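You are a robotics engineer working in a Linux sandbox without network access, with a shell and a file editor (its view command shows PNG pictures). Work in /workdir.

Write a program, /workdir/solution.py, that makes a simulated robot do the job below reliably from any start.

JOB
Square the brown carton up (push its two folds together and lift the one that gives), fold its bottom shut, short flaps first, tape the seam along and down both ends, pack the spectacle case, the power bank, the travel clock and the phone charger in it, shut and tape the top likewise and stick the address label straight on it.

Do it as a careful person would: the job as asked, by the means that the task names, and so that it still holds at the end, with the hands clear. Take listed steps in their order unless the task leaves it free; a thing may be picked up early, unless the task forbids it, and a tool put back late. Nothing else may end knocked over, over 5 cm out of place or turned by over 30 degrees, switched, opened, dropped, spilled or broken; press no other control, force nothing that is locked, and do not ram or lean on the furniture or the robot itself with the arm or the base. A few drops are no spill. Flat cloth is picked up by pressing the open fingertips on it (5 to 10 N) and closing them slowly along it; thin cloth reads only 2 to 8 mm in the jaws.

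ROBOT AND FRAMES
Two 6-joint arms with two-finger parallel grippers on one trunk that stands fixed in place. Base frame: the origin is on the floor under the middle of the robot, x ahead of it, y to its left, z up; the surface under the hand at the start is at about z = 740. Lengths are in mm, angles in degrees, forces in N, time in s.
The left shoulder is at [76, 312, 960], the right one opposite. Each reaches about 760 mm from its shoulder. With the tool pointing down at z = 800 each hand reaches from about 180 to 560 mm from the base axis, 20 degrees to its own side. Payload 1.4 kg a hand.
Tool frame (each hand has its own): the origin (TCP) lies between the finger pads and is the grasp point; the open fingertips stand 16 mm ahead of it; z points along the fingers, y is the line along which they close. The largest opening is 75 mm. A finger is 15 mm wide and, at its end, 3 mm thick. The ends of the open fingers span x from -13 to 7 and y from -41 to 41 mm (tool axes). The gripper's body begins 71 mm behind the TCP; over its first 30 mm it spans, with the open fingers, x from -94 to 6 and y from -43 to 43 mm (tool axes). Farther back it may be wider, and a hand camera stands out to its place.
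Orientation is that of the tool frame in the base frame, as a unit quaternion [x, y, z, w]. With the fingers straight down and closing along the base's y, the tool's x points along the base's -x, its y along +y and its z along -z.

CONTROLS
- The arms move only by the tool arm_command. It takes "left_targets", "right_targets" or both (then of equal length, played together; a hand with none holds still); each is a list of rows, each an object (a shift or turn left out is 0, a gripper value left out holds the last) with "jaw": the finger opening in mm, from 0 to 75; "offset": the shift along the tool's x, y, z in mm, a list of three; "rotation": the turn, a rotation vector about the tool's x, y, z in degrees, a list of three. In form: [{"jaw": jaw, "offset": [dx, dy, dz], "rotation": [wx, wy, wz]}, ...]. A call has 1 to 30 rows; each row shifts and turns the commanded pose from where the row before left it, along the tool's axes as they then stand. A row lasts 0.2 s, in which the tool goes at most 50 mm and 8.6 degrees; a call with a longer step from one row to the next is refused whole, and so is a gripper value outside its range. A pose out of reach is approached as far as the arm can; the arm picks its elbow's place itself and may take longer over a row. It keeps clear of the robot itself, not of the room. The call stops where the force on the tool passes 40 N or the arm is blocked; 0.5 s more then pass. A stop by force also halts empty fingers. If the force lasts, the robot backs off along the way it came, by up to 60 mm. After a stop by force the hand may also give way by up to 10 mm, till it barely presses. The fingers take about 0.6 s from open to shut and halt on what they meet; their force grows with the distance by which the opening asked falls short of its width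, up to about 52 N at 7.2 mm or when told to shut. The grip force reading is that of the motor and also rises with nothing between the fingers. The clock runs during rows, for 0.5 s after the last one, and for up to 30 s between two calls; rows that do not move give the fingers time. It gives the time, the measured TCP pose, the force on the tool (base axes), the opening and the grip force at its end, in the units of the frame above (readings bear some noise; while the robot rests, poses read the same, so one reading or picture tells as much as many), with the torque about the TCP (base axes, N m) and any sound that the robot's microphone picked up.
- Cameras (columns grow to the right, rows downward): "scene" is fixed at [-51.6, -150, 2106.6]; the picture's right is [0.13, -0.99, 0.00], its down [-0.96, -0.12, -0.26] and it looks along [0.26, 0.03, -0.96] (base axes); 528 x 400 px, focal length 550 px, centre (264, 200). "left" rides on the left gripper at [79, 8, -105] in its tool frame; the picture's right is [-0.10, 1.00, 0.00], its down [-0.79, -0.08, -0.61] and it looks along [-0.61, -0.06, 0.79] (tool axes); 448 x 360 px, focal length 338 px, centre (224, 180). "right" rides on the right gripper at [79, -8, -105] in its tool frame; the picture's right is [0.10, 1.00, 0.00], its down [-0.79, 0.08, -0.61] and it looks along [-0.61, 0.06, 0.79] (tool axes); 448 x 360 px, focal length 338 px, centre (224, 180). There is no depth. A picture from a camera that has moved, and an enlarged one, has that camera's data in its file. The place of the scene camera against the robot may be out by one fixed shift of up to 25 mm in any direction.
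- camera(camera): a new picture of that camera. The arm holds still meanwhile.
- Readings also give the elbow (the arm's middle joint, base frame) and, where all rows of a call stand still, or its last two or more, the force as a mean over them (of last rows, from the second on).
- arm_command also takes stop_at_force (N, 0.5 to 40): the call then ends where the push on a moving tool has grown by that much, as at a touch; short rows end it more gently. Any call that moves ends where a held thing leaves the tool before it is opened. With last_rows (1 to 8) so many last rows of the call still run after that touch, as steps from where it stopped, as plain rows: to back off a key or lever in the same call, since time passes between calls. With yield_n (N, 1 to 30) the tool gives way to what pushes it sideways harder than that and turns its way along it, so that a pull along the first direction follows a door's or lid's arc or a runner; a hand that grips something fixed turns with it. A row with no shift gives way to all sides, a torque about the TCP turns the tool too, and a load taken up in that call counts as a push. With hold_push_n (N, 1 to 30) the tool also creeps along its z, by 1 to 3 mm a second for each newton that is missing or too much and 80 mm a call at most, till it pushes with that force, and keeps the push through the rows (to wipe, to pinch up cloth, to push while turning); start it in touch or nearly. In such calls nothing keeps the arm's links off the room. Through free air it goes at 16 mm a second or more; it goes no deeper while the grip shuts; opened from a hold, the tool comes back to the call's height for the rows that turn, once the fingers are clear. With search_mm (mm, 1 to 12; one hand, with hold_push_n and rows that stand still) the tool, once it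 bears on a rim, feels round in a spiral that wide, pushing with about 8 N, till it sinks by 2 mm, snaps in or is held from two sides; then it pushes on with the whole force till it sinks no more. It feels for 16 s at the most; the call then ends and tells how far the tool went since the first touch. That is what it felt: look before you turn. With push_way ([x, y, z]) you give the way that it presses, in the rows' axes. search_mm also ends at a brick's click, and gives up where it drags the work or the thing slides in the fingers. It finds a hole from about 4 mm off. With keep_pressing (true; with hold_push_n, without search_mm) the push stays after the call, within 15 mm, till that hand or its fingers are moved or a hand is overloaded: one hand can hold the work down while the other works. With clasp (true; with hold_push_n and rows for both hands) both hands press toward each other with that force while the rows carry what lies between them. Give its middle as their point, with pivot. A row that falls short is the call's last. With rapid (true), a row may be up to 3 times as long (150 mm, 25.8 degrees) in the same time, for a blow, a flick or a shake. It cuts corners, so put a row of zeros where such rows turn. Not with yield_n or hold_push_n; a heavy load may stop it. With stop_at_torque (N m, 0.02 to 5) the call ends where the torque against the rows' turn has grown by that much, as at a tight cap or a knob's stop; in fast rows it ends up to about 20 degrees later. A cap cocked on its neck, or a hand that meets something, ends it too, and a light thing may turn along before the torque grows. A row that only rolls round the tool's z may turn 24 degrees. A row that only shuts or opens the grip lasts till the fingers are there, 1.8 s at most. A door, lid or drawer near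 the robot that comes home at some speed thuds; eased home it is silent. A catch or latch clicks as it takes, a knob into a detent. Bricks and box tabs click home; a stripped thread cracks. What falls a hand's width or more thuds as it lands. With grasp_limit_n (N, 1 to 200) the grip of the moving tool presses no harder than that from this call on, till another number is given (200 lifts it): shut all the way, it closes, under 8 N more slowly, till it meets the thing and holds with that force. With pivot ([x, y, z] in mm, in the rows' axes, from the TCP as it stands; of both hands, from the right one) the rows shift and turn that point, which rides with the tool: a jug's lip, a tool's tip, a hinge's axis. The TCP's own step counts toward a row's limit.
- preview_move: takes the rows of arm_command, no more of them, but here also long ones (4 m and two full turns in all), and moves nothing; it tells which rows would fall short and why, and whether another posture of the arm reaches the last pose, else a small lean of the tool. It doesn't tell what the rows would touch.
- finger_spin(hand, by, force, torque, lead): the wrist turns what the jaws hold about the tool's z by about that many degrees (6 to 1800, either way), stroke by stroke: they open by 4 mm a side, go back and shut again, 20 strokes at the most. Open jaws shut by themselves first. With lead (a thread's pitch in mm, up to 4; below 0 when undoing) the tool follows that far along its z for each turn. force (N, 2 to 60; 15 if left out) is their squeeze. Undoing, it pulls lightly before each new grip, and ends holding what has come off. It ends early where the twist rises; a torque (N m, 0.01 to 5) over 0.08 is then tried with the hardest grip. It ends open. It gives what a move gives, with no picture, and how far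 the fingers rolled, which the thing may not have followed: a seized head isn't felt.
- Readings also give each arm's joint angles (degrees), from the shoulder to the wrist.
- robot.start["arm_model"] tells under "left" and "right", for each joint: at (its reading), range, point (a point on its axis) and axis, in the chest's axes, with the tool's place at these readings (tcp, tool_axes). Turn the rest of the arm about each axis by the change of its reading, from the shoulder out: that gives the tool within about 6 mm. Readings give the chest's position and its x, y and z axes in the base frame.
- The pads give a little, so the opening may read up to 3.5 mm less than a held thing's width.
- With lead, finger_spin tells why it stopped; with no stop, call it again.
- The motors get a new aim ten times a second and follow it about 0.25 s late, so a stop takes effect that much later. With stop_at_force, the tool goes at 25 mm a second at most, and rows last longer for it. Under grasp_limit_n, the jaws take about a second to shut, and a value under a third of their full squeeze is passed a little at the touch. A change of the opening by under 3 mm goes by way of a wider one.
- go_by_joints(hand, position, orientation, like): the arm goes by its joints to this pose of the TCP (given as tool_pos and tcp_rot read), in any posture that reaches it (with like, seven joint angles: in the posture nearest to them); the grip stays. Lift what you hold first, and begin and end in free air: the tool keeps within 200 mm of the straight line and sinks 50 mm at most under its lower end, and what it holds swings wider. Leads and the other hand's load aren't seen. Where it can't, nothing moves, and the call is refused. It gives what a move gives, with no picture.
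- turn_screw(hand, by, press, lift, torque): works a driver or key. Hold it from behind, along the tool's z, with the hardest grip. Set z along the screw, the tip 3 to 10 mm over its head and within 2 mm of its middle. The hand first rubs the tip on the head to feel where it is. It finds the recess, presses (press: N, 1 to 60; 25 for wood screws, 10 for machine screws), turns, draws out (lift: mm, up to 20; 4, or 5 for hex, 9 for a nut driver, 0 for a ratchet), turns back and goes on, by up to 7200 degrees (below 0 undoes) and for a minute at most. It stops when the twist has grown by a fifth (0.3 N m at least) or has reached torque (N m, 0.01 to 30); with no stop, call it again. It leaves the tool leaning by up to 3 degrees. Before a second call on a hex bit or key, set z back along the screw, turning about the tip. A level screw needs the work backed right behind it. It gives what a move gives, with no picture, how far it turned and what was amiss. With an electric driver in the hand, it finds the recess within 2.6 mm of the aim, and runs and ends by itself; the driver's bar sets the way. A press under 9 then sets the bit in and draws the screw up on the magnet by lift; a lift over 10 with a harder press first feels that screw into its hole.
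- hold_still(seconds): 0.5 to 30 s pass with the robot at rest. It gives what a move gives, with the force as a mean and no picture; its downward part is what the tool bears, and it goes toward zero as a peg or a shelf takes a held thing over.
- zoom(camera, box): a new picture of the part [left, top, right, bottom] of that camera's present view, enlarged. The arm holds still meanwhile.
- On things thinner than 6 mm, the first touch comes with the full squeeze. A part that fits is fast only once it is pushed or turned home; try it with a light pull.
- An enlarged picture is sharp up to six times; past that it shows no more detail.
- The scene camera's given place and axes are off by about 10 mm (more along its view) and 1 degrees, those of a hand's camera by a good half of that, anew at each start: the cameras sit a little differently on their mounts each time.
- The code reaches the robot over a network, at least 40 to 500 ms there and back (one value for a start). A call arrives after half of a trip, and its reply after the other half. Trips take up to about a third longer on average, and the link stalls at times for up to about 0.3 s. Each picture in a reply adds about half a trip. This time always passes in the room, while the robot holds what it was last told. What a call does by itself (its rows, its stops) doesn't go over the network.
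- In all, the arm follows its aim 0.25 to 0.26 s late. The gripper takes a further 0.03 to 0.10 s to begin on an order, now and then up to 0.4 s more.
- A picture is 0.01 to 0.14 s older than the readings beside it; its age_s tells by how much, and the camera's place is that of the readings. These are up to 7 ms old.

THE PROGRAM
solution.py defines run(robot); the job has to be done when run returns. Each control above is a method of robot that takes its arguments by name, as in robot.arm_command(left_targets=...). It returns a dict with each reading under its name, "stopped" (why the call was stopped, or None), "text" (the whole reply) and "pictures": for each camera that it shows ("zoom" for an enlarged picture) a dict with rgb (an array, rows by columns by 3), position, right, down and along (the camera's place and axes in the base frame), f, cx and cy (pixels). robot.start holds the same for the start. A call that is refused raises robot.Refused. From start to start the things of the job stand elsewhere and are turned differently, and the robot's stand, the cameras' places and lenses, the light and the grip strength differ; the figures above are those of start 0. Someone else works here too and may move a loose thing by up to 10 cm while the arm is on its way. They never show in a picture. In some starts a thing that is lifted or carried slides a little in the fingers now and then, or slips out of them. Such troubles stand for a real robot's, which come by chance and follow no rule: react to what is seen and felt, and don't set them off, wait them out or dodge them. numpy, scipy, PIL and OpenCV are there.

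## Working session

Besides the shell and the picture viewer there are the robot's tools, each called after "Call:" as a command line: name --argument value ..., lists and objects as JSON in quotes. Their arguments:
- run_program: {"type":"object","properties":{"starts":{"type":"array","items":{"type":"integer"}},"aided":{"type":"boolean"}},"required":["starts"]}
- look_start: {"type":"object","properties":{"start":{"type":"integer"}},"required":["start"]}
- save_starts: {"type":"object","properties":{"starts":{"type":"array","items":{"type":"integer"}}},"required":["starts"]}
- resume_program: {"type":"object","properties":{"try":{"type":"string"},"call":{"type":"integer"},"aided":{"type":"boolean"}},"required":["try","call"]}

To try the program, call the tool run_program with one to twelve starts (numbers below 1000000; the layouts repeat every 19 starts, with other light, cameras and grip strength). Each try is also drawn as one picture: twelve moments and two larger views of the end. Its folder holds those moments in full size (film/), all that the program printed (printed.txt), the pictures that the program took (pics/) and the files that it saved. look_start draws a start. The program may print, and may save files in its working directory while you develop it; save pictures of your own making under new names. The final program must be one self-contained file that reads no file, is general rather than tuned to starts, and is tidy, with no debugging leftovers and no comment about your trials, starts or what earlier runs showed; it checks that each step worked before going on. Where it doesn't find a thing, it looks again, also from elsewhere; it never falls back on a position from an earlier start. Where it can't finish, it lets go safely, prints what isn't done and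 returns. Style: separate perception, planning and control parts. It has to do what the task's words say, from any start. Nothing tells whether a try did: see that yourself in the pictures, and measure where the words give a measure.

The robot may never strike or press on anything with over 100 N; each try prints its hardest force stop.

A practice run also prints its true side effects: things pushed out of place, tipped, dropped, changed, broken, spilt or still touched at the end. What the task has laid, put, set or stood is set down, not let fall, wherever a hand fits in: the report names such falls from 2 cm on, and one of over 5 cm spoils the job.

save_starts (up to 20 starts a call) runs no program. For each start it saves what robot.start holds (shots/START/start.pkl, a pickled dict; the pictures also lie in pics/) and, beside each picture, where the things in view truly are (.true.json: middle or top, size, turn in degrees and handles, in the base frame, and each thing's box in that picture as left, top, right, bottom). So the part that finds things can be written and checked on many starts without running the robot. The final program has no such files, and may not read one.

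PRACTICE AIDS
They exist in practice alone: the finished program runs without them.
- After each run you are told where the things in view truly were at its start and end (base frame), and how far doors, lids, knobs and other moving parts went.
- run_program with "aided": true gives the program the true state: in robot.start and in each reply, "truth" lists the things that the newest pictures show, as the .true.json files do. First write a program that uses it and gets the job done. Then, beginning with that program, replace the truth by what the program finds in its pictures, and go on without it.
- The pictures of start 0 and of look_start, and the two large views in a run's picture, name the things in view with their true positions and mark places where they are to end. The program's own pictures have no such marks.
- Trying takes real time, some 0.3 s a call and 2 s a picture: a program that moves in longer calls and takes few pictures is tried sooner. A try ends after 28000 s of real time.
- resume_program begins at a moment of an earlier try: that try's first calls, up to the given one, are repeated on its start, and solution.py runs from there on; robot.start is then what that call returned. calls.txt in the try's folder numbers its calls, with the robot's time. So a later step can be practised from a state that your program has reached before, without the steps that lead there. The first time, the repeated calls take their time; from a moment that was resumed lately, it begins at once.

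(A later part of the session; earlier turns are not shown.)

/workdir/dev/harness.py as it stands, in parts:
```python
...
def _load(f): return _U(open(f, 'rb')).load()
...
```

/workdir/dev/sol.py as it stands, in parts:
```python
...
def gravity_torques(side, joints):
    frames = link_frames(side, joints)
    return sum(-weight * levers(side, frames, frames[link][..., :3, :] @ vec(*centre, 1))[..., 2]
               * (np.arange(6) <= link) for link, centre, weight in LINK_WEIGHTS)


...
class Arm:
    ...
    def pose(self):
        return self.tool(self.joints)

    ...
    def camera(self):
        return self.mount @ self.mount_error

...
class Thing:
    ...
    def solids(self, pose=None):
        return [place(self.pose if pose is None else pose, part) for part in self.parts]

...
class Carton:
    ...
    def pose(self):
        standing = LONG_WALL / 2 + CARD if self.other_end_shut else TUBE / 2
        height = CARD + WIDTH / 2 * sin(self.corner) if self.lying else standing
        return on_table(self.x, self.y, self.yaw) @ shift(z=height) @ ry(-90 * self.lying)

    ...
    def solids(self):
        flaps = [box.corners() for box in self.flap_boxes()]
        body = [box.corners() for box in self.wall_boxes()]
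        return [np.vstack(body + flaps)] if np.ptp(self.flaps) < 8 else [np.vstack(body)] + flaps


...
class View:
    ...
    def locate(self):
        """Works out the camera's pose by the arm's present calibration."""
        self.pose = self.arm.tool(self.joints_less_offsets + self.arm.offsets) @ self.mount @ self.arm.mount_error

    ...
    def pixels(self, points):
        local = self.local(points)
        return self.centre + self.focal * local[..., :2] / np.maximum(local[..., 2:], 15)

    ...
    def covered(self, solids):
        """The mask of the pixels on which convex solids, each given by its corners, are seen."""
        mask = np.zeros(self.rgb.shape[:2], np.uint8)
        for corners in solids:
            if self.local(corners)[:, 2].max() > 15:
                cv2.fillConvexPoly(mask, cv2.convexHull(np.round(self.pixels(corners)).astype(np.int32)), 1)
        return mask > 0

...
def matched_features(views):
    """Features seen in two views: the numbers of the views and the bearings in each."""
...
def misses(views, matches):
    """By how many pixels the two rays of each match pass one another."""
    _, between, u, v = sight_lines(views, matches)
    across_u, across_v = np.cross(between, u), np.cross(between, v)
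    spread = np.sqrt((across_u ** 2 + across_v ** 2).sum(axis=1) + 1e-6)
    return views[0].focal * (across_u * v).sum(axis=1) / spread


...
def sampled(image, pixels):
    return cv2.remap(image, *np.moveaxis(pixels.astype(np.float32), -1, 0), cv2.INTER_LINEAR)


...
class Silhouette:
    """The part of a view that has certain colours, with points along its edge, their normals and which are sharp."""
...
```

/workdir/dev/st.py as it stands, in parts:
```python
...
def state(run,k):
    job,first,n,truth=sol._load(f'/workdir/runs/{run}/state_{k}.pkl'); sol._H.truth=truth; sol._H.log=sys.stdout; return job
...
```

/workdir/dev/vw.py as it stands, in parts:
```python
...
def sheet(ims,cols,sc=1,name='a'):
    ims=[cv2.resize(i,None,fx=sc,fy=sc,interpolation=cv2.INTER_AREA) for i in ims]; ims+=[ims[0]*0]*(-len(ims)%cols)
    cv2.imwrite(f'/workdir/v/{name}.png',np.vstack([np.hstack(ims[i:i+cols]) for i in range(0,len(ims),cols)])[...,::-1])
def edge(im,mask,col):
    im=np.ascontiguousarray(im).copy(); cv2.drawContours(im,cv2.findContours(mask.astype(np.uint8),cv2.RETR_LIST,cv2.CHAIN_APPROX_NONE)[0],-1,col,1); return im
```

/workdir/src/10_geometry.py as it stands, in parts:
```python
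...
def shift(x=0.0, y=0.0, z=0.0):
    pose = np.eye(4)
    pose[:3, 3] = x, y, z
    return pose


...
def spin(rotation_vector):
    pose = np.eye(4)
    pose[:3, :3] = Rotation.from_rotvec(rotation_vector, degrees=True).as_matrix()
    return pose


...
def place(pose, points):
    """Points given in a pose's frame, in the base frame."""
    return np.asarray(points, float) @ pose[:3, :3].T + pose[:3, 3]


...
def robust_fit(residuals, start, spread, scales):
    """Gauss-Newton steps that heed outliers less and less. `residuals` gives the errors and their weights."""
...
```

```bash
cd /workdir && grep -E '^(16[6-9]|17[0-4]) ' runs/093_start0/log.txt | sed -E 's/carton [0-9].* !!/!!/' | cut -c1-420; grep -E '^(164|191|214) ' runs/093_start4/log.txt | sed -E 's/.* !!/!!/' | cut -c1-300;  dev/g 093 16 '^# |!!' 190 | sed -n '/squaring {/,/# 187/p' | grep -vE '^# [0-9]+ [0-9]+ 1' | head -32
```

```text
166 arm l[232,202,882] w0 bw:156 carton 301,46,742 y-86 t0 lw:24 rw:24 
167 arm r[304,-66,823] w0 bw:156 carton 301,46,742 y-86 t0 lw:24 rw:24 
168 hol  bw:157 carton 301,46,742 y-87 t0 lw:23 rw:23 
169 arm r[339,-187,900] w0 bw:157 carton 301,46,742 y-87 t0 lw:23 rw:23 
170 arm r[350,-235,942] w0 bw:157 carton 301,46,742 y-87 t0 lw:23 rw:23 
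171 arm l[233,202,884] w75 r[348,-233,945] w75 bw:157 !! left hand out of reach, approached as far as the arm can: row 1 (row 1: the arm would meet the robot's body; short by 5.0 mm and 1.0 degrees)
174 arm l[383,191,828] w75 r[338,-207,794] w75 bw:168 !! right hand out of reach, approached as far as the arm can: row 19 (row 19: joint 6 at its end (1 is at the shoulder); short by 10.0 mm and 7.0 degrees) | stopped in row 19 (right hand): the force on the tool passed its limit at 40 N (the readings are from after the stop); the commanded pose is now the measured one
!! stopped in row 9 (left hand): the arm was blocked (hand on something outside); the commanded pose is now the measured one
!! stopped in row 3 (left hand): the arm was blocked (hand on something outside); the commanded pose is now the measured one
!! stopped in row 6 (left hand): the arm was blocked (hand on something outside); the commanded pose is now the measured one
# 87 squaring {x=6.2 left_tilt=34.9 left_late_tilt=51.5 left_lean=-7.2 right_tilt=33.7 right_lean=-3.0} 1.3 
# 90 levels [-3.7 201.5 1. -0.6 -202.6 1.2]
# 95 contact [-4. 201.4 1. 0.2 -163.7 8.4]
# 96 0.0 145.6 [-3. 203.1 0.7 3.4 -164.2 10.3] carton 339,-175,742 y-90 t0 lw:3
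98 arm l[340,-61,763] w0 r[351,-439,804] w0 carton 340,-174,742 y-90 t0 !! stopped in row 3 (left hand): the arm was blocked; the commanded pose is now the measured one
# 98 SETBACK stopped in row 3 (left hand): the arm was blocked; the commanded pose is now the measured one | square_up:2026 move:1610 play:1597
# 104 carton 0.82 339,-251/0.4 c3.1 f[0 0 0 0] err [-1.3 -0.7 -0.3] | carton 340,-175,742 y-90 t0
# 109 carton 0.65 340,-249/-0.7 c3.1 f[0 0 0 0] err [1.1 1.3 -0.3] | carton 340,-175,742 y-90 t0
# 109 squaring {x=-0.1 left_tilt=35.0 left_late_tilt=51.5 left_lean=-7.2 right_tilt=35.0 right_lean=-8.0} 0.9 
# 112 levels [-3.4 200.6 0.6 -0.7 -202.1 1.8]
# 119 contact [-3.2 200.7 0.4 1.6 -165.8 12.3]
# 120 0.0 145.8 [-3.1 201.9 0.5 3.3 -165.3 13.8] carton 341,-155,742 y-91 t0 lw:3
# 131 over [-28.7 355.2 131.8 7.4 103.3 111.7] carton 346,-144,742 y-93 t0 lw:135
# 137 carton 0.68 348,-159/-3.5 c84.1 f[0 0 0 0] err [7.4 -2.1 -0.3] | carton 341,-149,742 y-94 t0 lw:84
# 138 tumble {middle=-12.8 short_by=-6.5 x=6.6 z=3.0 turning_x=0.8 yaw=-13.0} 16.7 l7J4=86 l1*J4=-82 pen11.5
# 138 tumble {middle=-20.0 short_by=0.0 x=0.0 z=0.0 turning_x=0.0 yaw=0.0} 0.6 pen0.6
# 141 span 227.2 [-3.8 -0.7 -1.2] [-0. 2.7 0.7] carton 339,-154,770 y-93 t1 lw:86
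# 142 turned 227.9 [-2.8 -2.4 1.9] [2.2 0.8 0.6] carton 348,-118,758 y-88 t1 lw:87
# 143 down 228.2 [-2.3 -1.5 1.8] [2.3 1.3 0.5] carton 349,-118,743 y-88 t0 lw:86
# 149 carton 0.66 356,-120/1.4 c86.7 f[0 0 0 0] err [9.1 1.6 -0.3] | carton 347,-117,742 y-88 t0 lw:86
# 149 tumble {middle=-9.8 short_by=-7.8 x=12.1 z=0.3 turning_x=-7.7 yaw=-12.6} 23.7 l7J4=87 l1*J4=-83 pen14.1
# 152 span 227.1 [-2.9 -2. 0.9] [0.2 1.8 -0.3] carton 347,-118,771 y-87 t1 lw:89
# 153 turned 206.6 [-8. -14.7 11. ] [-0.4 8.6 2.5] carton 361,-96,795 y-116 t19 lw:59
# 154 down 204.4 [-9.8 -16.5 11.8] [-0.6 8.7 4.1] carton 357,-91,780 y-112 t16 lw:56
# 160 carton 0.85 356,-103/-19.5 c76.8 f[0 0 0 0] err [1.3 -6.8 -0.3] | carton 360,-80,742 y-109 t0 lw:76
# 160 SETBACK the carton did not turn over | <lambda>:2402 tumble:2083 tumble:2099
# 164 carton 0.79 355,-102/-19.2 c78.1 f[0 0 0 0] err [-0.4 -7.7 -0.3] | carton 360,-80,742 y-109 t0 lw:76
# 164 tumble {middle=-6.5 short_by=12.9 x=6.6 z=0.4 turning_x=13.2 yaw=-11.7} 38.1 l7J4=87 l1s28:s label=7 r7J4=84 G0r1s-8=14 G4r1s-8=12 pen6.3
# 164 tumble {middle=-21.3 short_by=-0.0 x=-2.9 z=0.6 turning_x=-0.1 yaw=-0.1} 0.5 pen0.4
# 168 span 207.2 [-12.8 -14.9 8.4] [-3.8 7.1 2.5] carton 369,-88,791 y-111 t18 lw:59
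# 169 SETBACK the hands missed the carton | <lambda>:2402 tumble:2082 tumble:2090
# 175 carton 0.69 363,-104/-11.2 c70.0 f[0 0 0 0] err [1.8 -0.3 -0.3] | carton 366,-79,742 y-102 t0 lw:70
```

```bash
cd /workdir && grep -H 'out of reach' runs/*/log.txt | sed -E 's/runs\///; s/\/log.txt:([0-9]+) arm( l\[[-0-9,]*\])?( w[0-9]+)?( r\[[-0-9,]*\])?.*!!/ \1\2\4/; s/hand out of reach, approached as far as the arm can//' | cut -c1-200; grep -E '^ *(17[01]|98) ' runs/093_start0/calls.txt | cut -c1-200;  sed -n '168,174p' runs/093_start0/calls.txt | cut -c1-160
```

```text
012_start9/log.txt:18 l p338,-73,758 e8,118,-117 r30,11,12 F-2,29,4 w0 ; r p336,-451,770 e13,-120,-83 r-32,-22,12 F-2,-24,2 w0 bw:178 lw:2 C[337.0, -186.0, 747.0] y-89.0 t3 right : row 10 (row 10: joi
012_start9/log.txt:27 l p334,-160,831 e4,31,-46 r9,3,4 F2,-2,-3 w0 ; r p325,-361,832 e1,-29,-23 r-8,-7,3 F1,-1,0 w0 bw:178 lw:2 rw:2 right : row 9 (row 9: joint 4 at its end (1 is at the shoulder); sh
022_start9/log.txt:12 r p349,-194,882 e1,-15,-31 r-6,-12,3 F-7,0,-6 w22 bw:178 lw:2 C340,-145,742 y-90 t0 right : row 6 (row 6: joint 4 at its end (1 is at the shoulder); short by 3.0 mm and 4.0 degre
022_start9/log.txt:15 r p360,-188,875 e-12,-11,-2 r-3,33,0 F4,-1,-4 w22 bw:178 lw:2 C340,-145,742 y-90 t0 right : row 8 (row 8: the arm would meet the other arm; short by 3.0 mm and 7.0 degrees)
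025_start9/log.txt:88 l p342,-44,897 e-10,17,-4 r3,3,1 F-6,10,2 w75 ; r p355,-299,888 e6,-14,-5 r-3,-10,-1 F-2,-8,0 w75 bw:101.8 lw:78.2 rw:78.2 C270,-166,858 y-83 t68 right : row 5 (row 5: joint 4 at
031_start9/log.txt:142 r p480,-307,990 e0,-7,0 r0,-4,0 F-12,3,-4 w0 bbf:52.5 bw:89.5 fbf:16.5 ftf:-1.2 lbf:88.5 lw:90.5 rbf:91 rw:90.5 C346,-93,866 y-89 t90 right : row 2 (row 2: joint 4 at its end (1
035_start9/log.txt:190 r p431,123,1022 e10,-11,2 r9,0,1 F-3,-9,-3 w22 bbf:90.4 btf:1.6 bw:89.3 fbf:90.5 lbf:92 lw:90.7 C350,-193,866 y-90 t90 right : row 2 (row 2: the arm would meet the other arm; sh
035_start9/log.txt:191 r p431,124,1022 e8,-8,22 r9,0,3 F0,-4,-2 w22 bbf:90.4 btf:1.6 bw:89.3 fbf:90.5 lbf:92 lw:90.7 C350,-193,866 y-90 t90 right : row 1 (row 1: the arm would meet the other arm; shor
035_start9/log.txt:193 r p431,124,1021 e8,0,47 r12,-1,4 F-2,-7,-2 w22 bbf:90.4 btf:1.6 bw:89.3 fbf:90.5 lbf:92 lw:90.7 C350,-193,866 y-90 t90 right : row 1 (row 1: the arm would meet the other arm; sh
035_start9/log.txt:194 r p431,124,1021 e8,0,78 r12,-1,4 F-2,-6,-2 w22 bbf:90.4 btf:1.6 bw:89.3 fbf:90.5 lbf:92 lw:90.7 C350,-193,866 y-90 t90 right : row 1 (row 1: the arm would meet the other arm; sh
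037_start9/log.txt:203 r p415,133,942 e3,-1,-40 r-4,1,0 F0,-2,-6 w22 bbf:90.3 btf:2.7 bw:89.3 fbf:90.4 lbf:91.8 lw:90.7 C351,-187,866 y-91 t90 right : row 1 (row 1: the arm would meet the other arm; s
037_start9/log.txt:204 r p415,132,942 e3,-6,-50 r-8,1,0 F0,-2,-4 w22 bbf:90.2 btf:2.7 bw:89.3 fbf:90.4 lbf:91.8 lw:90.7 C351,-187,866 y-91 t90 right : row 1 (row 1: the arm would meet the other arm; s
037_start9/log.txt:205 r p415,132,942 e4,-10,-63 r-13,2,0 F0,-2,-6 w22 bbf:90.2 btf:2.7 bw:89.3 fbf:90.4 lbf:91.8 lw:90.7 C351,-187,866 y-91 t90 right : row 1 (row 1: the arm would meet the other arm;
043_start9/log.txt:254 l p403,-94,944 e3,-16,-8 r0,0,1 F6,-6,-2 w10 bbf:90.1 bw:89.3 fbf:90.4 lbf:90.6 lw:90.7 rbf:91.1 C343,-176,866 y-94 t90 left : row 6 (row 6: joint 6 at its end (1 is at the shou
046_start3 38 l[434,-197,1026] left : row 20 (row 20: the arm would meet the other arm; short by 17.0 mm and 2.0 degrees)
046_start9 30 l[475,-95,975] left : row 20 (row 20: the arm would meet the other arm; short by 27.0 mm and 5.0 degrees)
050_start0 19 r[286,-238,1124] right : row 8 (row 8: the arm would meet the other arm; short by 31.0 mm and 6.0 degrees)
050_start10 31 l[413,132,1009] left : row 2 (row 2: the arm would meet the other arm; short by 19.0 mm and 3.0 degrees)
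050_start18 38 l[362,-63,978] left : row 13 (row 13: the arm would meet the other arm; short by 20.0 mm and 2.0 degrees)
050_start5 25 l[359,65,1151] left : row 5 (row 5: the arm would meet the other arm; short by 9.0 mm and 1.0 degrees)
052_start0 82 l[259,16,787] r[318,-403,785] left : row 1 (row 1: the arm would meet the robot's body; short by 4.0 mm and 0.0 degrees)
052_start9 102 l[341,-22,754] r[322,-410,761] right : row 5 (row 5: the arm would meet the robot's body; short by 13.0 mm and 3.0 degrees)
057_start0 83 l[261,26,764] r[321,-400,759] left : row 2 (row 2: the arm would meet the robot's body; short by 6.0 mm and 1.0 degrees)
058_start0 95 l[266,14,776] r[313,-394,769] left : row 2 (row 2: the arm would meet the robot's body; short by 11.0 mm and 0.0 degrees)
058_start9 88 l[330,-12,754] r[324,-396,763] right : row 6 (row 6: the arm would meet the robot's body; short by 5.0 mm and 1.0 degrees)
078_start9 266 r[231,61,818] right : row 2 (row 2: the arm would meet the robot's body; short by 15.0 mm and 0.0 degrees)
085_start9 512 r[390,196,844] right : row 2 (row 2: the arm would meet the robot's body; short by 5.0 mm and 1.0 degrees)
086_start9 512 r[388,195,848] right : row 2 (row 2: the arm would meet the robot's body; short by 5.0 mm and 1.0 degrees)
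088_start9 592 r[389,195,847] right : row 1 (row 1: the arm would meet the robot's body; short by 6.0 mm and 1.0 degrees)
089_start9 572 r[389,196,841] right : row 1 (row 1: the arm would meet the robot's body; short by 5.0 mm and 1.0 degrees)
093_start0 171 l[233,202,884] r[348,-233,945] left : row 1 (row 1: the arm would meet the robot's body; short by 5.0 mm and 1.0 degrees)
093_start0 174 l[383,191,828] r[338,-207,794] right : row 19 (row 19: joint 6 at its end (1 is at the shoulder); short by 10.0 mm and 7.0 degrees) | stopped in row 19 (right hand): the force on the to
98 210.8 s camera
170 357.7 s arm_command
171 358.9 s arm_command
168 350.0 s hold_still
169 355.2 s arm_command
170 357.7 s arm_command
171 358.9 s arm_command
172 359.1 s camera
173 359.4 s camera
174 364.6 s arm_command
```

```bash
cd /workdir && dev/g 093 4 'values' 260; dev/py <<'EOF'
for run in ('093_start4','093_start12'):
    job=state(run,1); V=job.views; M=matched_features(V); m=np.abs(misses(V,M)); i,j=M[:2]
    print(run, V[0].focal, V[1].focal, V[0].centre)
    for name,sel in (('LL',(i%2==0)&(j%2==0)),('RR',(i%2==1)&(j%2==1)),('LR',i%2!=j%2)): print(name,sel.sum(),np.median(m[sel]).round(2),end=' ')
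    print()
    for h in (0,1): print(' '.join('%.1f'%np.median(m[((i==k)|(j==k))]) if ((i==k)|(j==k)).any() else '-' for k in range(h,len(V),2)))
    # free rotation per view
    P0=[v.pose.copy() for v in V]
    def res(x):
        for v,p,r in zip(V,P0,x.reshape(-1,3)): v.pose=p@shift(0,60,-100)@spin(r)@shift(0,-60,100)
        return misses(V,M),0.4
    x=robust_fit(res,np.zeros(3*len(V)),np.ones(3*len(V))*.3,(4,2,1,.7)); print('free',np.median(np.abs(res(x)[0])).round(2))
    R=np.array([v.mount[:3,:3]@r for v,r in zip(V,x.reshape(-1,3))]); print('sd tool axes',(R[::2].std(0)*10),(R[1::2].std(0)*10))
EOF
```

```text
# 41 values [-0.3 2.4 -0.7 3. 0.7 0.4 0.2 -5.8 1.2 0.6 -0.3 -0.3 -0.3 -0.2 1.2 -0.3 1.5 0.5 -4.8 -2.9 -0.2 -4.7 -4.4 8.4 -0.1 0.1 0.2 0.3 0.2 -1.2]
# 79 values [-0.3 0.2 0.2 3.4 -0.1 0.5 -2.2 -5.6 2.6 0.4 -0.2 0. -0.3 1.7 1.9 -0.3 1.5 0.5 -5. -3. -0. -5.3 -0.9 3.1 0.3 0.3 0.1 0.3 -1.7 -1.9]
# 98 values [-0.3 0.2 0.3 3.3 -0.1 0.6 -2.2 -5.2 2.4 0.5 -0.2 0. -0. 1.7 1.8 -0.3 1.5 0.5 -4.9 -3. -0. -5.4 -0.9 3.3 0.3 0.3 0.1 0. -1.7 -1.8]
093_start4 338.5 338.5 [223.5 179.5]
LL 3666 0.5 RR 8834 0.86 LR 3385 0.78 
0.4 0.4 0.8 0.6 0.4 5.2 0.5 0.5 0.7 1.1 0.6 0.5 0.5 0.5 0.5 0.3 0.3 0.5 0.3 1.5 0.7 0.7
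0.8 0.7 0.8 0.6 2.2 1.4 0.7 0.8 0.8 0.7 1.7 1.1 1.0 0.5 0.6 0.6 0.7 1.1 1.2 0.6 0.6 0.7
free 0.23
sd tool axes [2.6 2.1 0.9] [4.1 2.1 9.1]
093_start12 338.5 338.5 [223.5 179.5]
LL 2225 0.23 RR 3169 0.39 LR 2989 0.3 
0.3 0.2 0.3 0.3 0.2 0.5 0.2 0.3 0.2 0.2 0.3
0.4 0.3 0.4 0.3 0.3 0.3 0.4 0.3 0.3 0.5 0.4
free 0.22
sd tool axes [0.4 0.4 0.6] [1.3 0.7 1.5]
```

```bash
cd /workdir && dev/py <<'EOF'
job=state('093_start4',1); V=job.views; M=matched_features(V)
Q0=[v.joints_less_offsets.copy() for v in V]
def res(x):
    for v,q,r in zip(V,Q0,x.reshape(-1,4)): v.joints_less_offsets=q+np.r_[r[0],0,0,r[1:]]; v.locate()
    return misses(V,M),0.4
x=robust_fit(res,np.zeros(4*len(V)),np.tile((.2,.5,.5,1),len(V)),(8,4,2,1,.7)); print('free',np.median(np.abs(res(x)[0])).round(2))
X=x.reshape(-1,4)
for h in (1,0):
  for k in range(h,len(V),2):
    if h or abs(X[k]).max()>.45: print(k,np.round(Q0[k]).astype(int),'d',np.round(Q0[k]-Q0[k-2])[[0,3,4,5]].astype(int),'T',np.round(gravity_torques(V[k].arm.side,Q0[k])[3:],1),'res',X[k])
EOF
```

```text
free 0.22
1 [-48 -44 122  72  35  20] d [-15 149  28 -75] T [0.7 0.4 0. ] res [0.  0.  0.2 0.1]
3 [-17 -39 160  -4  61 -17] d [ 31 -76  27 -38] T [ 1.3  0.1 -0. ] res [ 0.   0.4 -0.1  0. ]
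5 [-62 -28 143  59  34 -90] d [-45  63 -28 -72] T [ 0.1  0.5 -0. ] res [ 0.  -0.2  0.5  0.3]
7 [   7   18   52   74   94 -101] d [ 68  15  60 -11] T [ 0.9 -0.   0. ] res [ 0.   0.9 -0.3  0.7]
9 [ 76 -59 135  72 161 -88] d [69 -2 67 13] T [ 0.6 -0.5 -0. ] res [ 0.3 -0.5  0.9 -5. ]
11 [ 16  17 157 -71 111 -90] d [ -59 -143  -50   -2] T [ 1.5 -0.1 -0. ] res [-0.   0.4 -0.1  2.3]
13 [ 24 -23 167 -44 106  92] d [  8  26  -5 182] T [ 1.5 -0.   0. ] res [-0.   0.2  0.   0.6]
15 [  3 -53 139  39  73  93] d [-21  84 -34   2] T [ 1.3  0.1 -0. ] res [-0.   0.4 -0.1  0.4]
17 [-46  11 121  67  14 113] d [-50  27 -59  20] T [-0.4  0.6 -0. ] res [-0.1 -0.1  0.2  0.1]
19 [-37  28 149 -82  14 102] d [  10 -148    0  -11] T [ 1.1  0.1 -0. ] res [ 0.1  1.4  0.1 -1.3]
21 [ 79 -48 115  79 141 102] d [116 161 127   1] T [ 0.8 -0.4  0. ] res [-0.1  0.   0.2  0.4]
23 [ -1   0  80  73  77 102] d [-80  -6 -64   0] T [0.7 0.1 0. ] res [-0.   0.7 -0.   0.2]
25 [-50 -44 134  71  27  66] d [-49  -3 -51 -36] T [ 0.4  0.5 -0. ] res [-0.  -0.2  0.1  0.6]
27 [-10 -50 168  -3  56 101] d [ 40 -73  30  35] T [1.3 0.2 0. ] res [ 0.   0.3 -0.1  0. ]
29 [ 22  -5 155 -30 121  61] d [ 32 -27  64 -40] T [ 1.3 -0.2 -0. ] res [-0.1  0.4 -0.3  0.7]
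31 [-14 -45 162  11  73 -12] d [-36  41 -48 -73] T [ 1.2  0.1 -0. ] res [ 0.   0.5 -0.  -0. ]
33 [  17   -8  147  -24  106 -109] d [ 31 -35  33 -97] T [ 1.4 -0.1 -0. ] res [-0.   0.3 -0.2  0.4]
35 [ 67 -21 161  11 164 -54] d [49 34 58 55] T [ 0.6 -0.5 -0. ] res [-0.2  0.8 -0.5  1.3]
37 [ 14  25  66  74 104 -14] d [-52  64 -60  40] T [ 0.4 -0.1  0. ] res [0.5 0.4 0.5 1. ]
39 [-44  30 116  64  15 -14] d [-58 -11 -89   0] T [-0.5  0.5  0. ] res [ 0.  -0.5  0.3  0.4]
41 [ -37   -4  136   32   35 -111] d [  7 -31  20 -97] T [ 0.4  0.5 -0. ] res [-0.1  0.4  0.2 -0.1]
43 [-33  37 133 -77   7  95] d [   4 -109  -28  205] T [ 1.  0. -0.] res [ 0.1  1.7  0.1 -1.8]
10 [104 -54 156  28 166 -99] d [ 48  48  46 -47] T [ 0.9 -0.4 -0. ] res [ 0.7 -1.9  1.2 -2. ]
38 [  67  -55  143   22  125 -112] d [ 14  84  12 -56] T [ 1.4 -0.1 -0. ] res [-0.   0.7 -0.1  0.3]
```

```bash
cd /workdir && ls runs | tail -8 | tr '\n' ' '; sed -n '/^def patch/,$p' runs/092_start4/solution.py | head -30; head -c 1500 runs/092_start4/printed.txt; sed -n '13,22p' runs/093_start4/calls.txt | tr '\n' ';'; dev/py <<'EOF'
job=state('093_start4',1); V=job.views; M=matched_features(V); i,j=M[:2]
print([int(((i==k)|(j==k)).sum()) for k in range(len(V))])
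sheet([V[k].rgb for k in (9,10,11,19)],4)
EOF
```

```text
090_start16 090_start4 091_start4 092_start4 093_start0 093_start12 093_start16 093_start4 None None [ 0.811  0.524 -0.26 ] 0.032
None None [ 0.811  0.524 -0.26 ] 0.04
None None [ 0.811  0.524 -0.26 ] 0.027
None None [ 0.811  0.524 -0.26 ] 0.025
None None [ 0.811  0.524 -0.261] 0.046
None None [ 0.812  0.524 -0.256] 0.024
None None [ 0.813  0.524 -0.256] 0.022
None None [ 0.813  0.524 -0.256] 0.043
None None [ 0.813  0.524 -0.256] 0.03
None None [ 0.813  0.524 -0.256] 0.04
13 28.6 s arm_command;14 28.8 s camera;15 29.0 s camera;16 34.0 s arm_command;17 34.2 s camera;18 34.4 s camera;19 39.0 s arm_command;20 39.1 s camera;21 39.3 s camera;22 44.1 s arm_command;[434, 1020, 846, 973, 358, 979, 533, 123, 362, 1401, 938, 650, 468, 1048, 23, 1270, 37, 396, 67, 1059, 898, 943, 459, 647, 1156, 1133, 852, 1417, 831, 622, 374, 946, 329, 943, 23, 1510, 367, 889, 776, 1296, 409, 576, 177, 1212]
```

View /workdir/v/a.png

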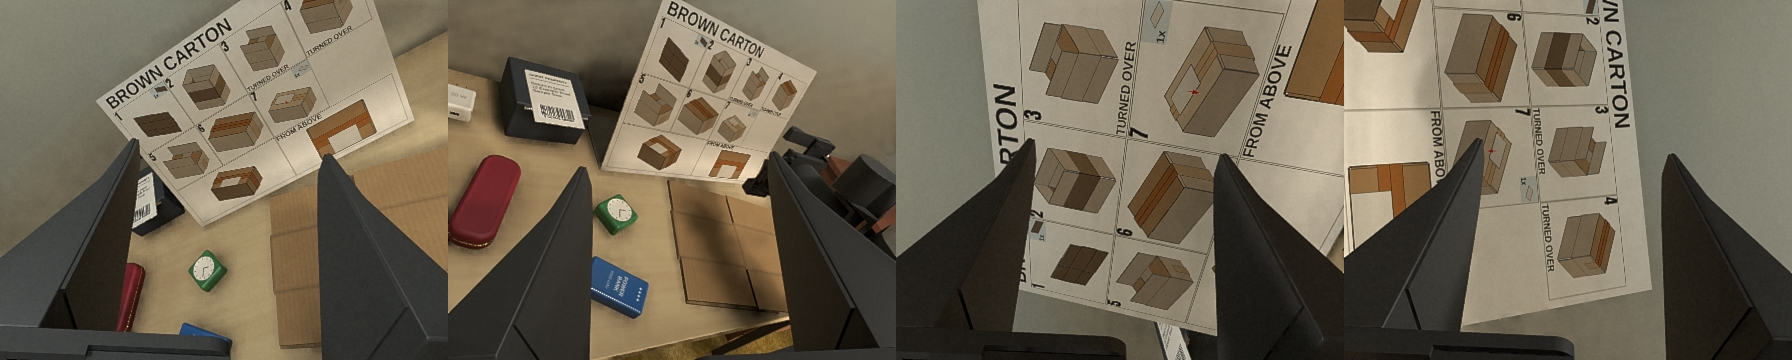

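```bash
cd /workdir && cat > solution.py <<'EOF'
import numpy as np, cv2
def run(robot):
    S=cv2.SIFT_create(500); P=[]
    def pic(tag,r=None):
        p=robot.camera(camera='right')['pictures']['right']; g=cv2.cvtColor(np.array(p['rgb'],np.uint8),cv2.COLOR_RGB2GRAY); m=np.zeros_like(g); m[:140]=1
        P.append((tag,S.detectAndCompute(g,m),np.round(p['right'],3),r and np.delete(r['right_joint angles'],2)))
    pic('first',robot.start)
    pic('rows',robot.arm_command(right_targets=[{}]*6))
    pic('hold',robot.hold_still(seconds=1.5))
    for k in range(5): pic('cam')
    pic('hold',robot.hold_still(seconds=1.5))
    k0,d0=P[-1][1]
    for tag,(k,d),a,q in P:
        m=cv2.BFMatcher(crossCheck=True).match(d,d0); A,_=cv2.estimateAffinePartial2D(np.float32([k[x.queryIdx].pt for x in m]),np.float32([k0[x.trainIdx].pt for x in m]))
        print(tag,round(np.degrees(np.arctan2(A[1,0],A[0,0])),1),a,q if q is not None else '')
EOF
```

```text
(no output)
```

Call:
resume_program --try "093_start4" --call 16 --aided true

```text
start 4: the program ran to its end; ended at 42 s after 12 calls; force stops 0; side effects: none; picture: runs/094_start4/film.png
truly, at the start (base frame, mm): brown carton middle [370.0, -259.0, 742.0], turned -101.0 degrees; spectacle case middle [428.0, 152.0, 757.0], turned -109.0 degrees; brown carton inside top [326.0, -250.0, 818.0], turned -101.0 degrees; power bank middle [299.0, -6.0, 751.0], turned 149.0 degrees; travel clock middle [418.0, -35.0, 753.0], turned 119.0 degrees; phone charger middle [609.0, 191.0, 754.0], turned -96.0 degrees; address label middle [589.0, 67.0, 815.0], turned -86.0 degrees; brown carton left bottom flap middle [293.0, -208.0, 748.0], turned to 0.0 degrees (shut 90.0, open 0.0); brown carton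 left wall middle [376.0, -225.0, 748.0], turned to 2.0 degrees (shut 90.0, open 0.0); brown carton front bottom flap middle [282.0, -242.0, 742.0], turned to 0.0 degrees (shut 90.0, open 0.0); brown carton left top flap middle [460.0, -241.0, 748.0], turned to 0.0 degrees (shut 90.0, open 0.0); brown carton front top flap middle [457.0, -276.0, 742.0], turned to 0.0 degrees (shut 90.0, open 0.0); brown carton back bottom flap middle [253.0, -389.0, 751.0], turned to 0.0 degrees (shut 90.0, open 0.0); brown carton back wall middle [340.0, -406.0, 751.0], turned to 178.0 degrees (shut 90.0, open 0.0); carton leaflet middle [598.0, -236.0, 883.0], turned -87.0 degrees; brown carton back top flap middle [427.0, -423.0, 751.0], turned to 0.0 degrees (shut 90.0, open 0.0)
truly, at the end (base frame, mm): spectacle case middle [428.0, 152.0, 757.0], turned -109.0 degrees; brown carton inside top [326.0, -250.0, 818.0], turned -101.0 degrees; power bank middle [299.0, -6.0, 751.0], turned 149.0 degrees; travel clock middle [418.0, -35.0, 753.0], turned 119.0 degrees; phone charger middle [609.0, 191.0, 754.0], turned -96.0 degrees; address label middle [589.0, 67.0, 815.0], turned -86.0 degrees; label feeder middle [615.0, 69.0, 777.0], turned -86.0 degrees; brown carton left bottom flap middle [293.0, -208.0, 748.0], turned to 0.0 degrees (shut 90.0, open 0.0); brown carton left wall middle [376.0, -225.0, 748.0], turned to 2.0 degrees (shut 90.0, open 0.0); brown carton front bottom flap middle [282.0, -242.0, 742.0], turned to 0.0 degrees (shut 90.0, open 0.0); brown carton back bottom flap middle [253.0, -389.0, 751.0], turned to 0.0 degrees (shut 90.0, open 0.0); brown carton back wall middle [340.0, -406.0, 751.0], turned to 178.0 degrees (shut 90.0, open 0.0); brown carton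 left top flap middle [460.0, -241.0, 748.0], turned to 0.0 degrees (shut 90.0, open 0.0)
truly, parts that move: brown carton left bottom flap turns from 90 (shut) to 0 (open) degrees: 0 at the start, 0 to 0 on the way, 0 at the end; brown carton left wall turns from 90 (shut) to 0 (open) degrees: 2 at the start, 2 to 2 on the way, 2 at the end; brown carton front bottom flap turns from 90 (shut) to 0 (open) degrees: 0 at the start, 0 to 0 on the way, 0 at the end; brown carton left top flap turns from 90 (shut) to 0 (open) degrees: 0 at the start, 0 to 0 on the way, 0 at the end; brown carton front top flap turns from 90 (shut) to 0 (open) degrees: 0 at the start, 0 to 0 on the way, 0 at the end; brown carton back bottom flap turns from 90 (shut) to 0 (open) degrees: 0 at the start, 0 to 0 on the way, 0 at the end; brown carton back wall turns from 90 (shut) to 0 (open) degrees: 178 at the start, 178 to 178 on the way, 178 at the end; brown carton back top flap turns from 90 (shut) to 0 (open) degrees: 0 at the start, 0 to 0 on the way, 0 at the end
first -8.5 [-0.193 -0.848 -0.494] [ 76.  -58.2 134.3  71.9 161.6 -87.8]
rows 0.0 [-0.191 -0.821 -0.538] [ 76.  -58.1 134.3  68.9 161.6 -86.9]
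hold 0.0 [-0.191 -0.821 -0.538] [ 76.  -58.1 134.3  68.9 161.6 -86.9]
cam 0.0 [-0.191 -0.821 -0.538] 
cam 0.0 [-0.191 -0.821 -0.538] 
cam -0.0 [-0.191 -0.821 -0.538] 
cam 0.0 [-0.191 -0.821 -0.538] 
cam 0.0 [-0.191 -0.821 -0.538] 
hold 0.0 [-0.191 -0.822 -0.537] [ 76.  -58.1 134.4  68.9 161.6 -86.9]
```

```bash
cd /workdir && dev/g 093 12 'taped|roll|end |parted|taping' 130 | head -14;  dev/g 093 16 'taped|roll|end |parted|taping|!!' 130 | sed -n '2,22p'; dev/py <<'EOF'
ims=[]
for f in ['runs/093_start12/k_0243_carton.pkl','runs/093_start16/k_0329_carton.pkl']:
    (e,views,l,found),truth=sol._load(f)
    for v in views[:2]:
        g=np.stack(np.meshgrid(np.arange(90,-90,-.75),np.arange(170,-170,-.76),0,indexing='ij'),-1)[:,:,0]
        over=np.maximum(np.abs(g[...,1])-113.4,0); g[...,1]=np.clip(g[...,1],-113.4,113.4); g[...,2]=-over
        ims.append(np.vstack([v.rgb,sampled(v.rgb,v.pixels(place(found.top,g)))]))
(e,views,l,found),truth=sol._load('runs/093_start16/k_0149_carton.pkl')
for v in views: ims.append(np.vstack([edge(edge(v.rgb,Silhouette(v,('card','orange')).mask,(0,255,0)),v.covered(found.solids()),(255,0,0)),np.zeros((240,448,3),np.uint8)]))
sheet(ims,6,.7)
EOF
```

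```text
# 188 taped 0.00
# 204 taping {tilt=5.1 last_lean=83.6 x=-56.6 y=11.3 yaw=-62.3 pitch=-29.2 roll=21.8} 0.5 
# 219 roll [-0.7 -126.4 -5.8] [-0.6 -1. -3.8] r bbf:90 carton 340,-128,866 y-87 t90 fbf:90 lw:88
# 220 roll [0.2 -104.6 16.5] [0.2 -0.1 -1.5] bbf:90 carton 340,-128,866 y-87 t90 fbf:90 lw:88
# 221 roll [5. 26.9 15.7] [4.9 2.1 3.7] rrr bbf:90 carton 340,-128,866 y-87 t90 fbf:91 lw:88
# 224 roll [-2.2 84.1 12.7] [-1.9 -7.4 0.7] rrr bbf:90 carton 338,-129,866 y-87 t90 fbf:91 lw:88
# 225 roll [-3.7 124.9 -17.3] [-3.6 -1.6 -1.3] bbf:90 carton 338,-131,866 y-87 t90 fbf:90 lw:88
# 228 roll [-5.9 122.9 -36.8] [-5.7 -2.7 1.2] r bbf:90 carton 339,-133,866 y-87 t90 fbf:90 lw:88
# 229 end [-6.1 -2.7 2.7] ['rip', 'rip']
# 233 parted [0.8 -1.9 -8.2] ['rip', 'rip', 'snap']
# 243 taped 0.89
# 247 taped 0.89
# 254 taping {tilt=5.6 last_lean=84.5 x=-54.7 y=9.1 yaw=-58.7 pitch=-29.7 roll=30.6} 0.6 
# 271 roll [-0.7 -128.1 -7.6] [-0.6 -2.7 -5.6] r bbf:90 btf:3 carton 340,-133,866 y-87 t90 fbf:90 lw:88
# 233 taped 0.00
# 251 taping {tilt=4.0 last_lean=82.0 x=-55.0 y=10.0 yaw=-68.0 pitch=-30.0 roll=25.0} 0.0 
# 266 roll [0.8 -124.8 -3.1] [0.8 0.7 -1.1] bbf:90 carton 326,-120,866 y-88 t90 fbf:90 lw:88
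# 266 SETBACK the tape did not run on | tape:2210 lay_strip:2220 roll:2193
# 281 taped 0.07
# 288 taping {tilt=4.0 last_lean=82.0 x=-55.0 y=10.0 yaw=-68.0 pitch=-30.0 roll=25.0} 0.0 
# 304 roll [-0.3 -123.4 -4.5] [-0.3 2. -2.5] r bbf:90 carton 327,-119,866 y-89 t90 fbf:90 lw:88
# 305 roll [-2.7 -102.9 15.1] [-2.7 1.5 -2.9] bbf:90 carton 327,-119,866 y-89 t90 fbf:90 lw:88
# 307 roll [5.1 29.6 15.2] [5.1 4.7 3.2] rrr bbf:90 carton 327,-119,866 y-89 t90 fbf:90 lw:88
# 310 roll [-2.3 84.6 11.8] [-2.2 -6.8 -0.2] rrr bbf:90 carton 327,-119,866 y-89 t90 fbf:90 lw:88
# 311 roll [-1.4 128.4 -15.8] [-1.5 2. 0.2] bbf:90 carton 326,-122,866 y-89 t90 fbf:90 lw:88
# 314 roll [-3.9 126.9 -38.5] [-3.9 1.4 -0.5] r bbf:90 carton 327,-123,866 y-89 t90 fbf:90 lw:88
# 315 end [-3.6 1. 1.2] ['rip', 'rip']
# 319 parted [1.7 2.4 -3.8] ['rip', 'rip', 'snap']
# 329 taped 0.89
# 333 taped 0.88
# 348 taping {tilt=5.0 last_lean=82.8 x=-54.4 y=10.2 yaw=-66.1 pitch=-29.2 roll=28.7} 0.2 
# 360 roll [1.1 -125.3 -5.9] [1.1 0.2 -3.9] r bbf:90 carton 324,-125,866 y-87 t90 fbf:90 lw:88
# 361 roll [-1.8 -102.7 14.3] [-1.9 1.6 -3.7] bbf:90 carton 324,-125,866 y-87 t90 fbf:90 lw:88
# 363 roll [3.8 27.6 14.4] [3.7 2.7 2.4] rrr bbf:90 carton 324,-125,866 y-87 t90 fbf:90 lw:88
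# 366 roll [-1.9 84.7 11.6] [-1.7 -6.8 -0.4] rrr bbf:90 carton 324,-126,866 y-87 t90 fbf:90 lw:88
```

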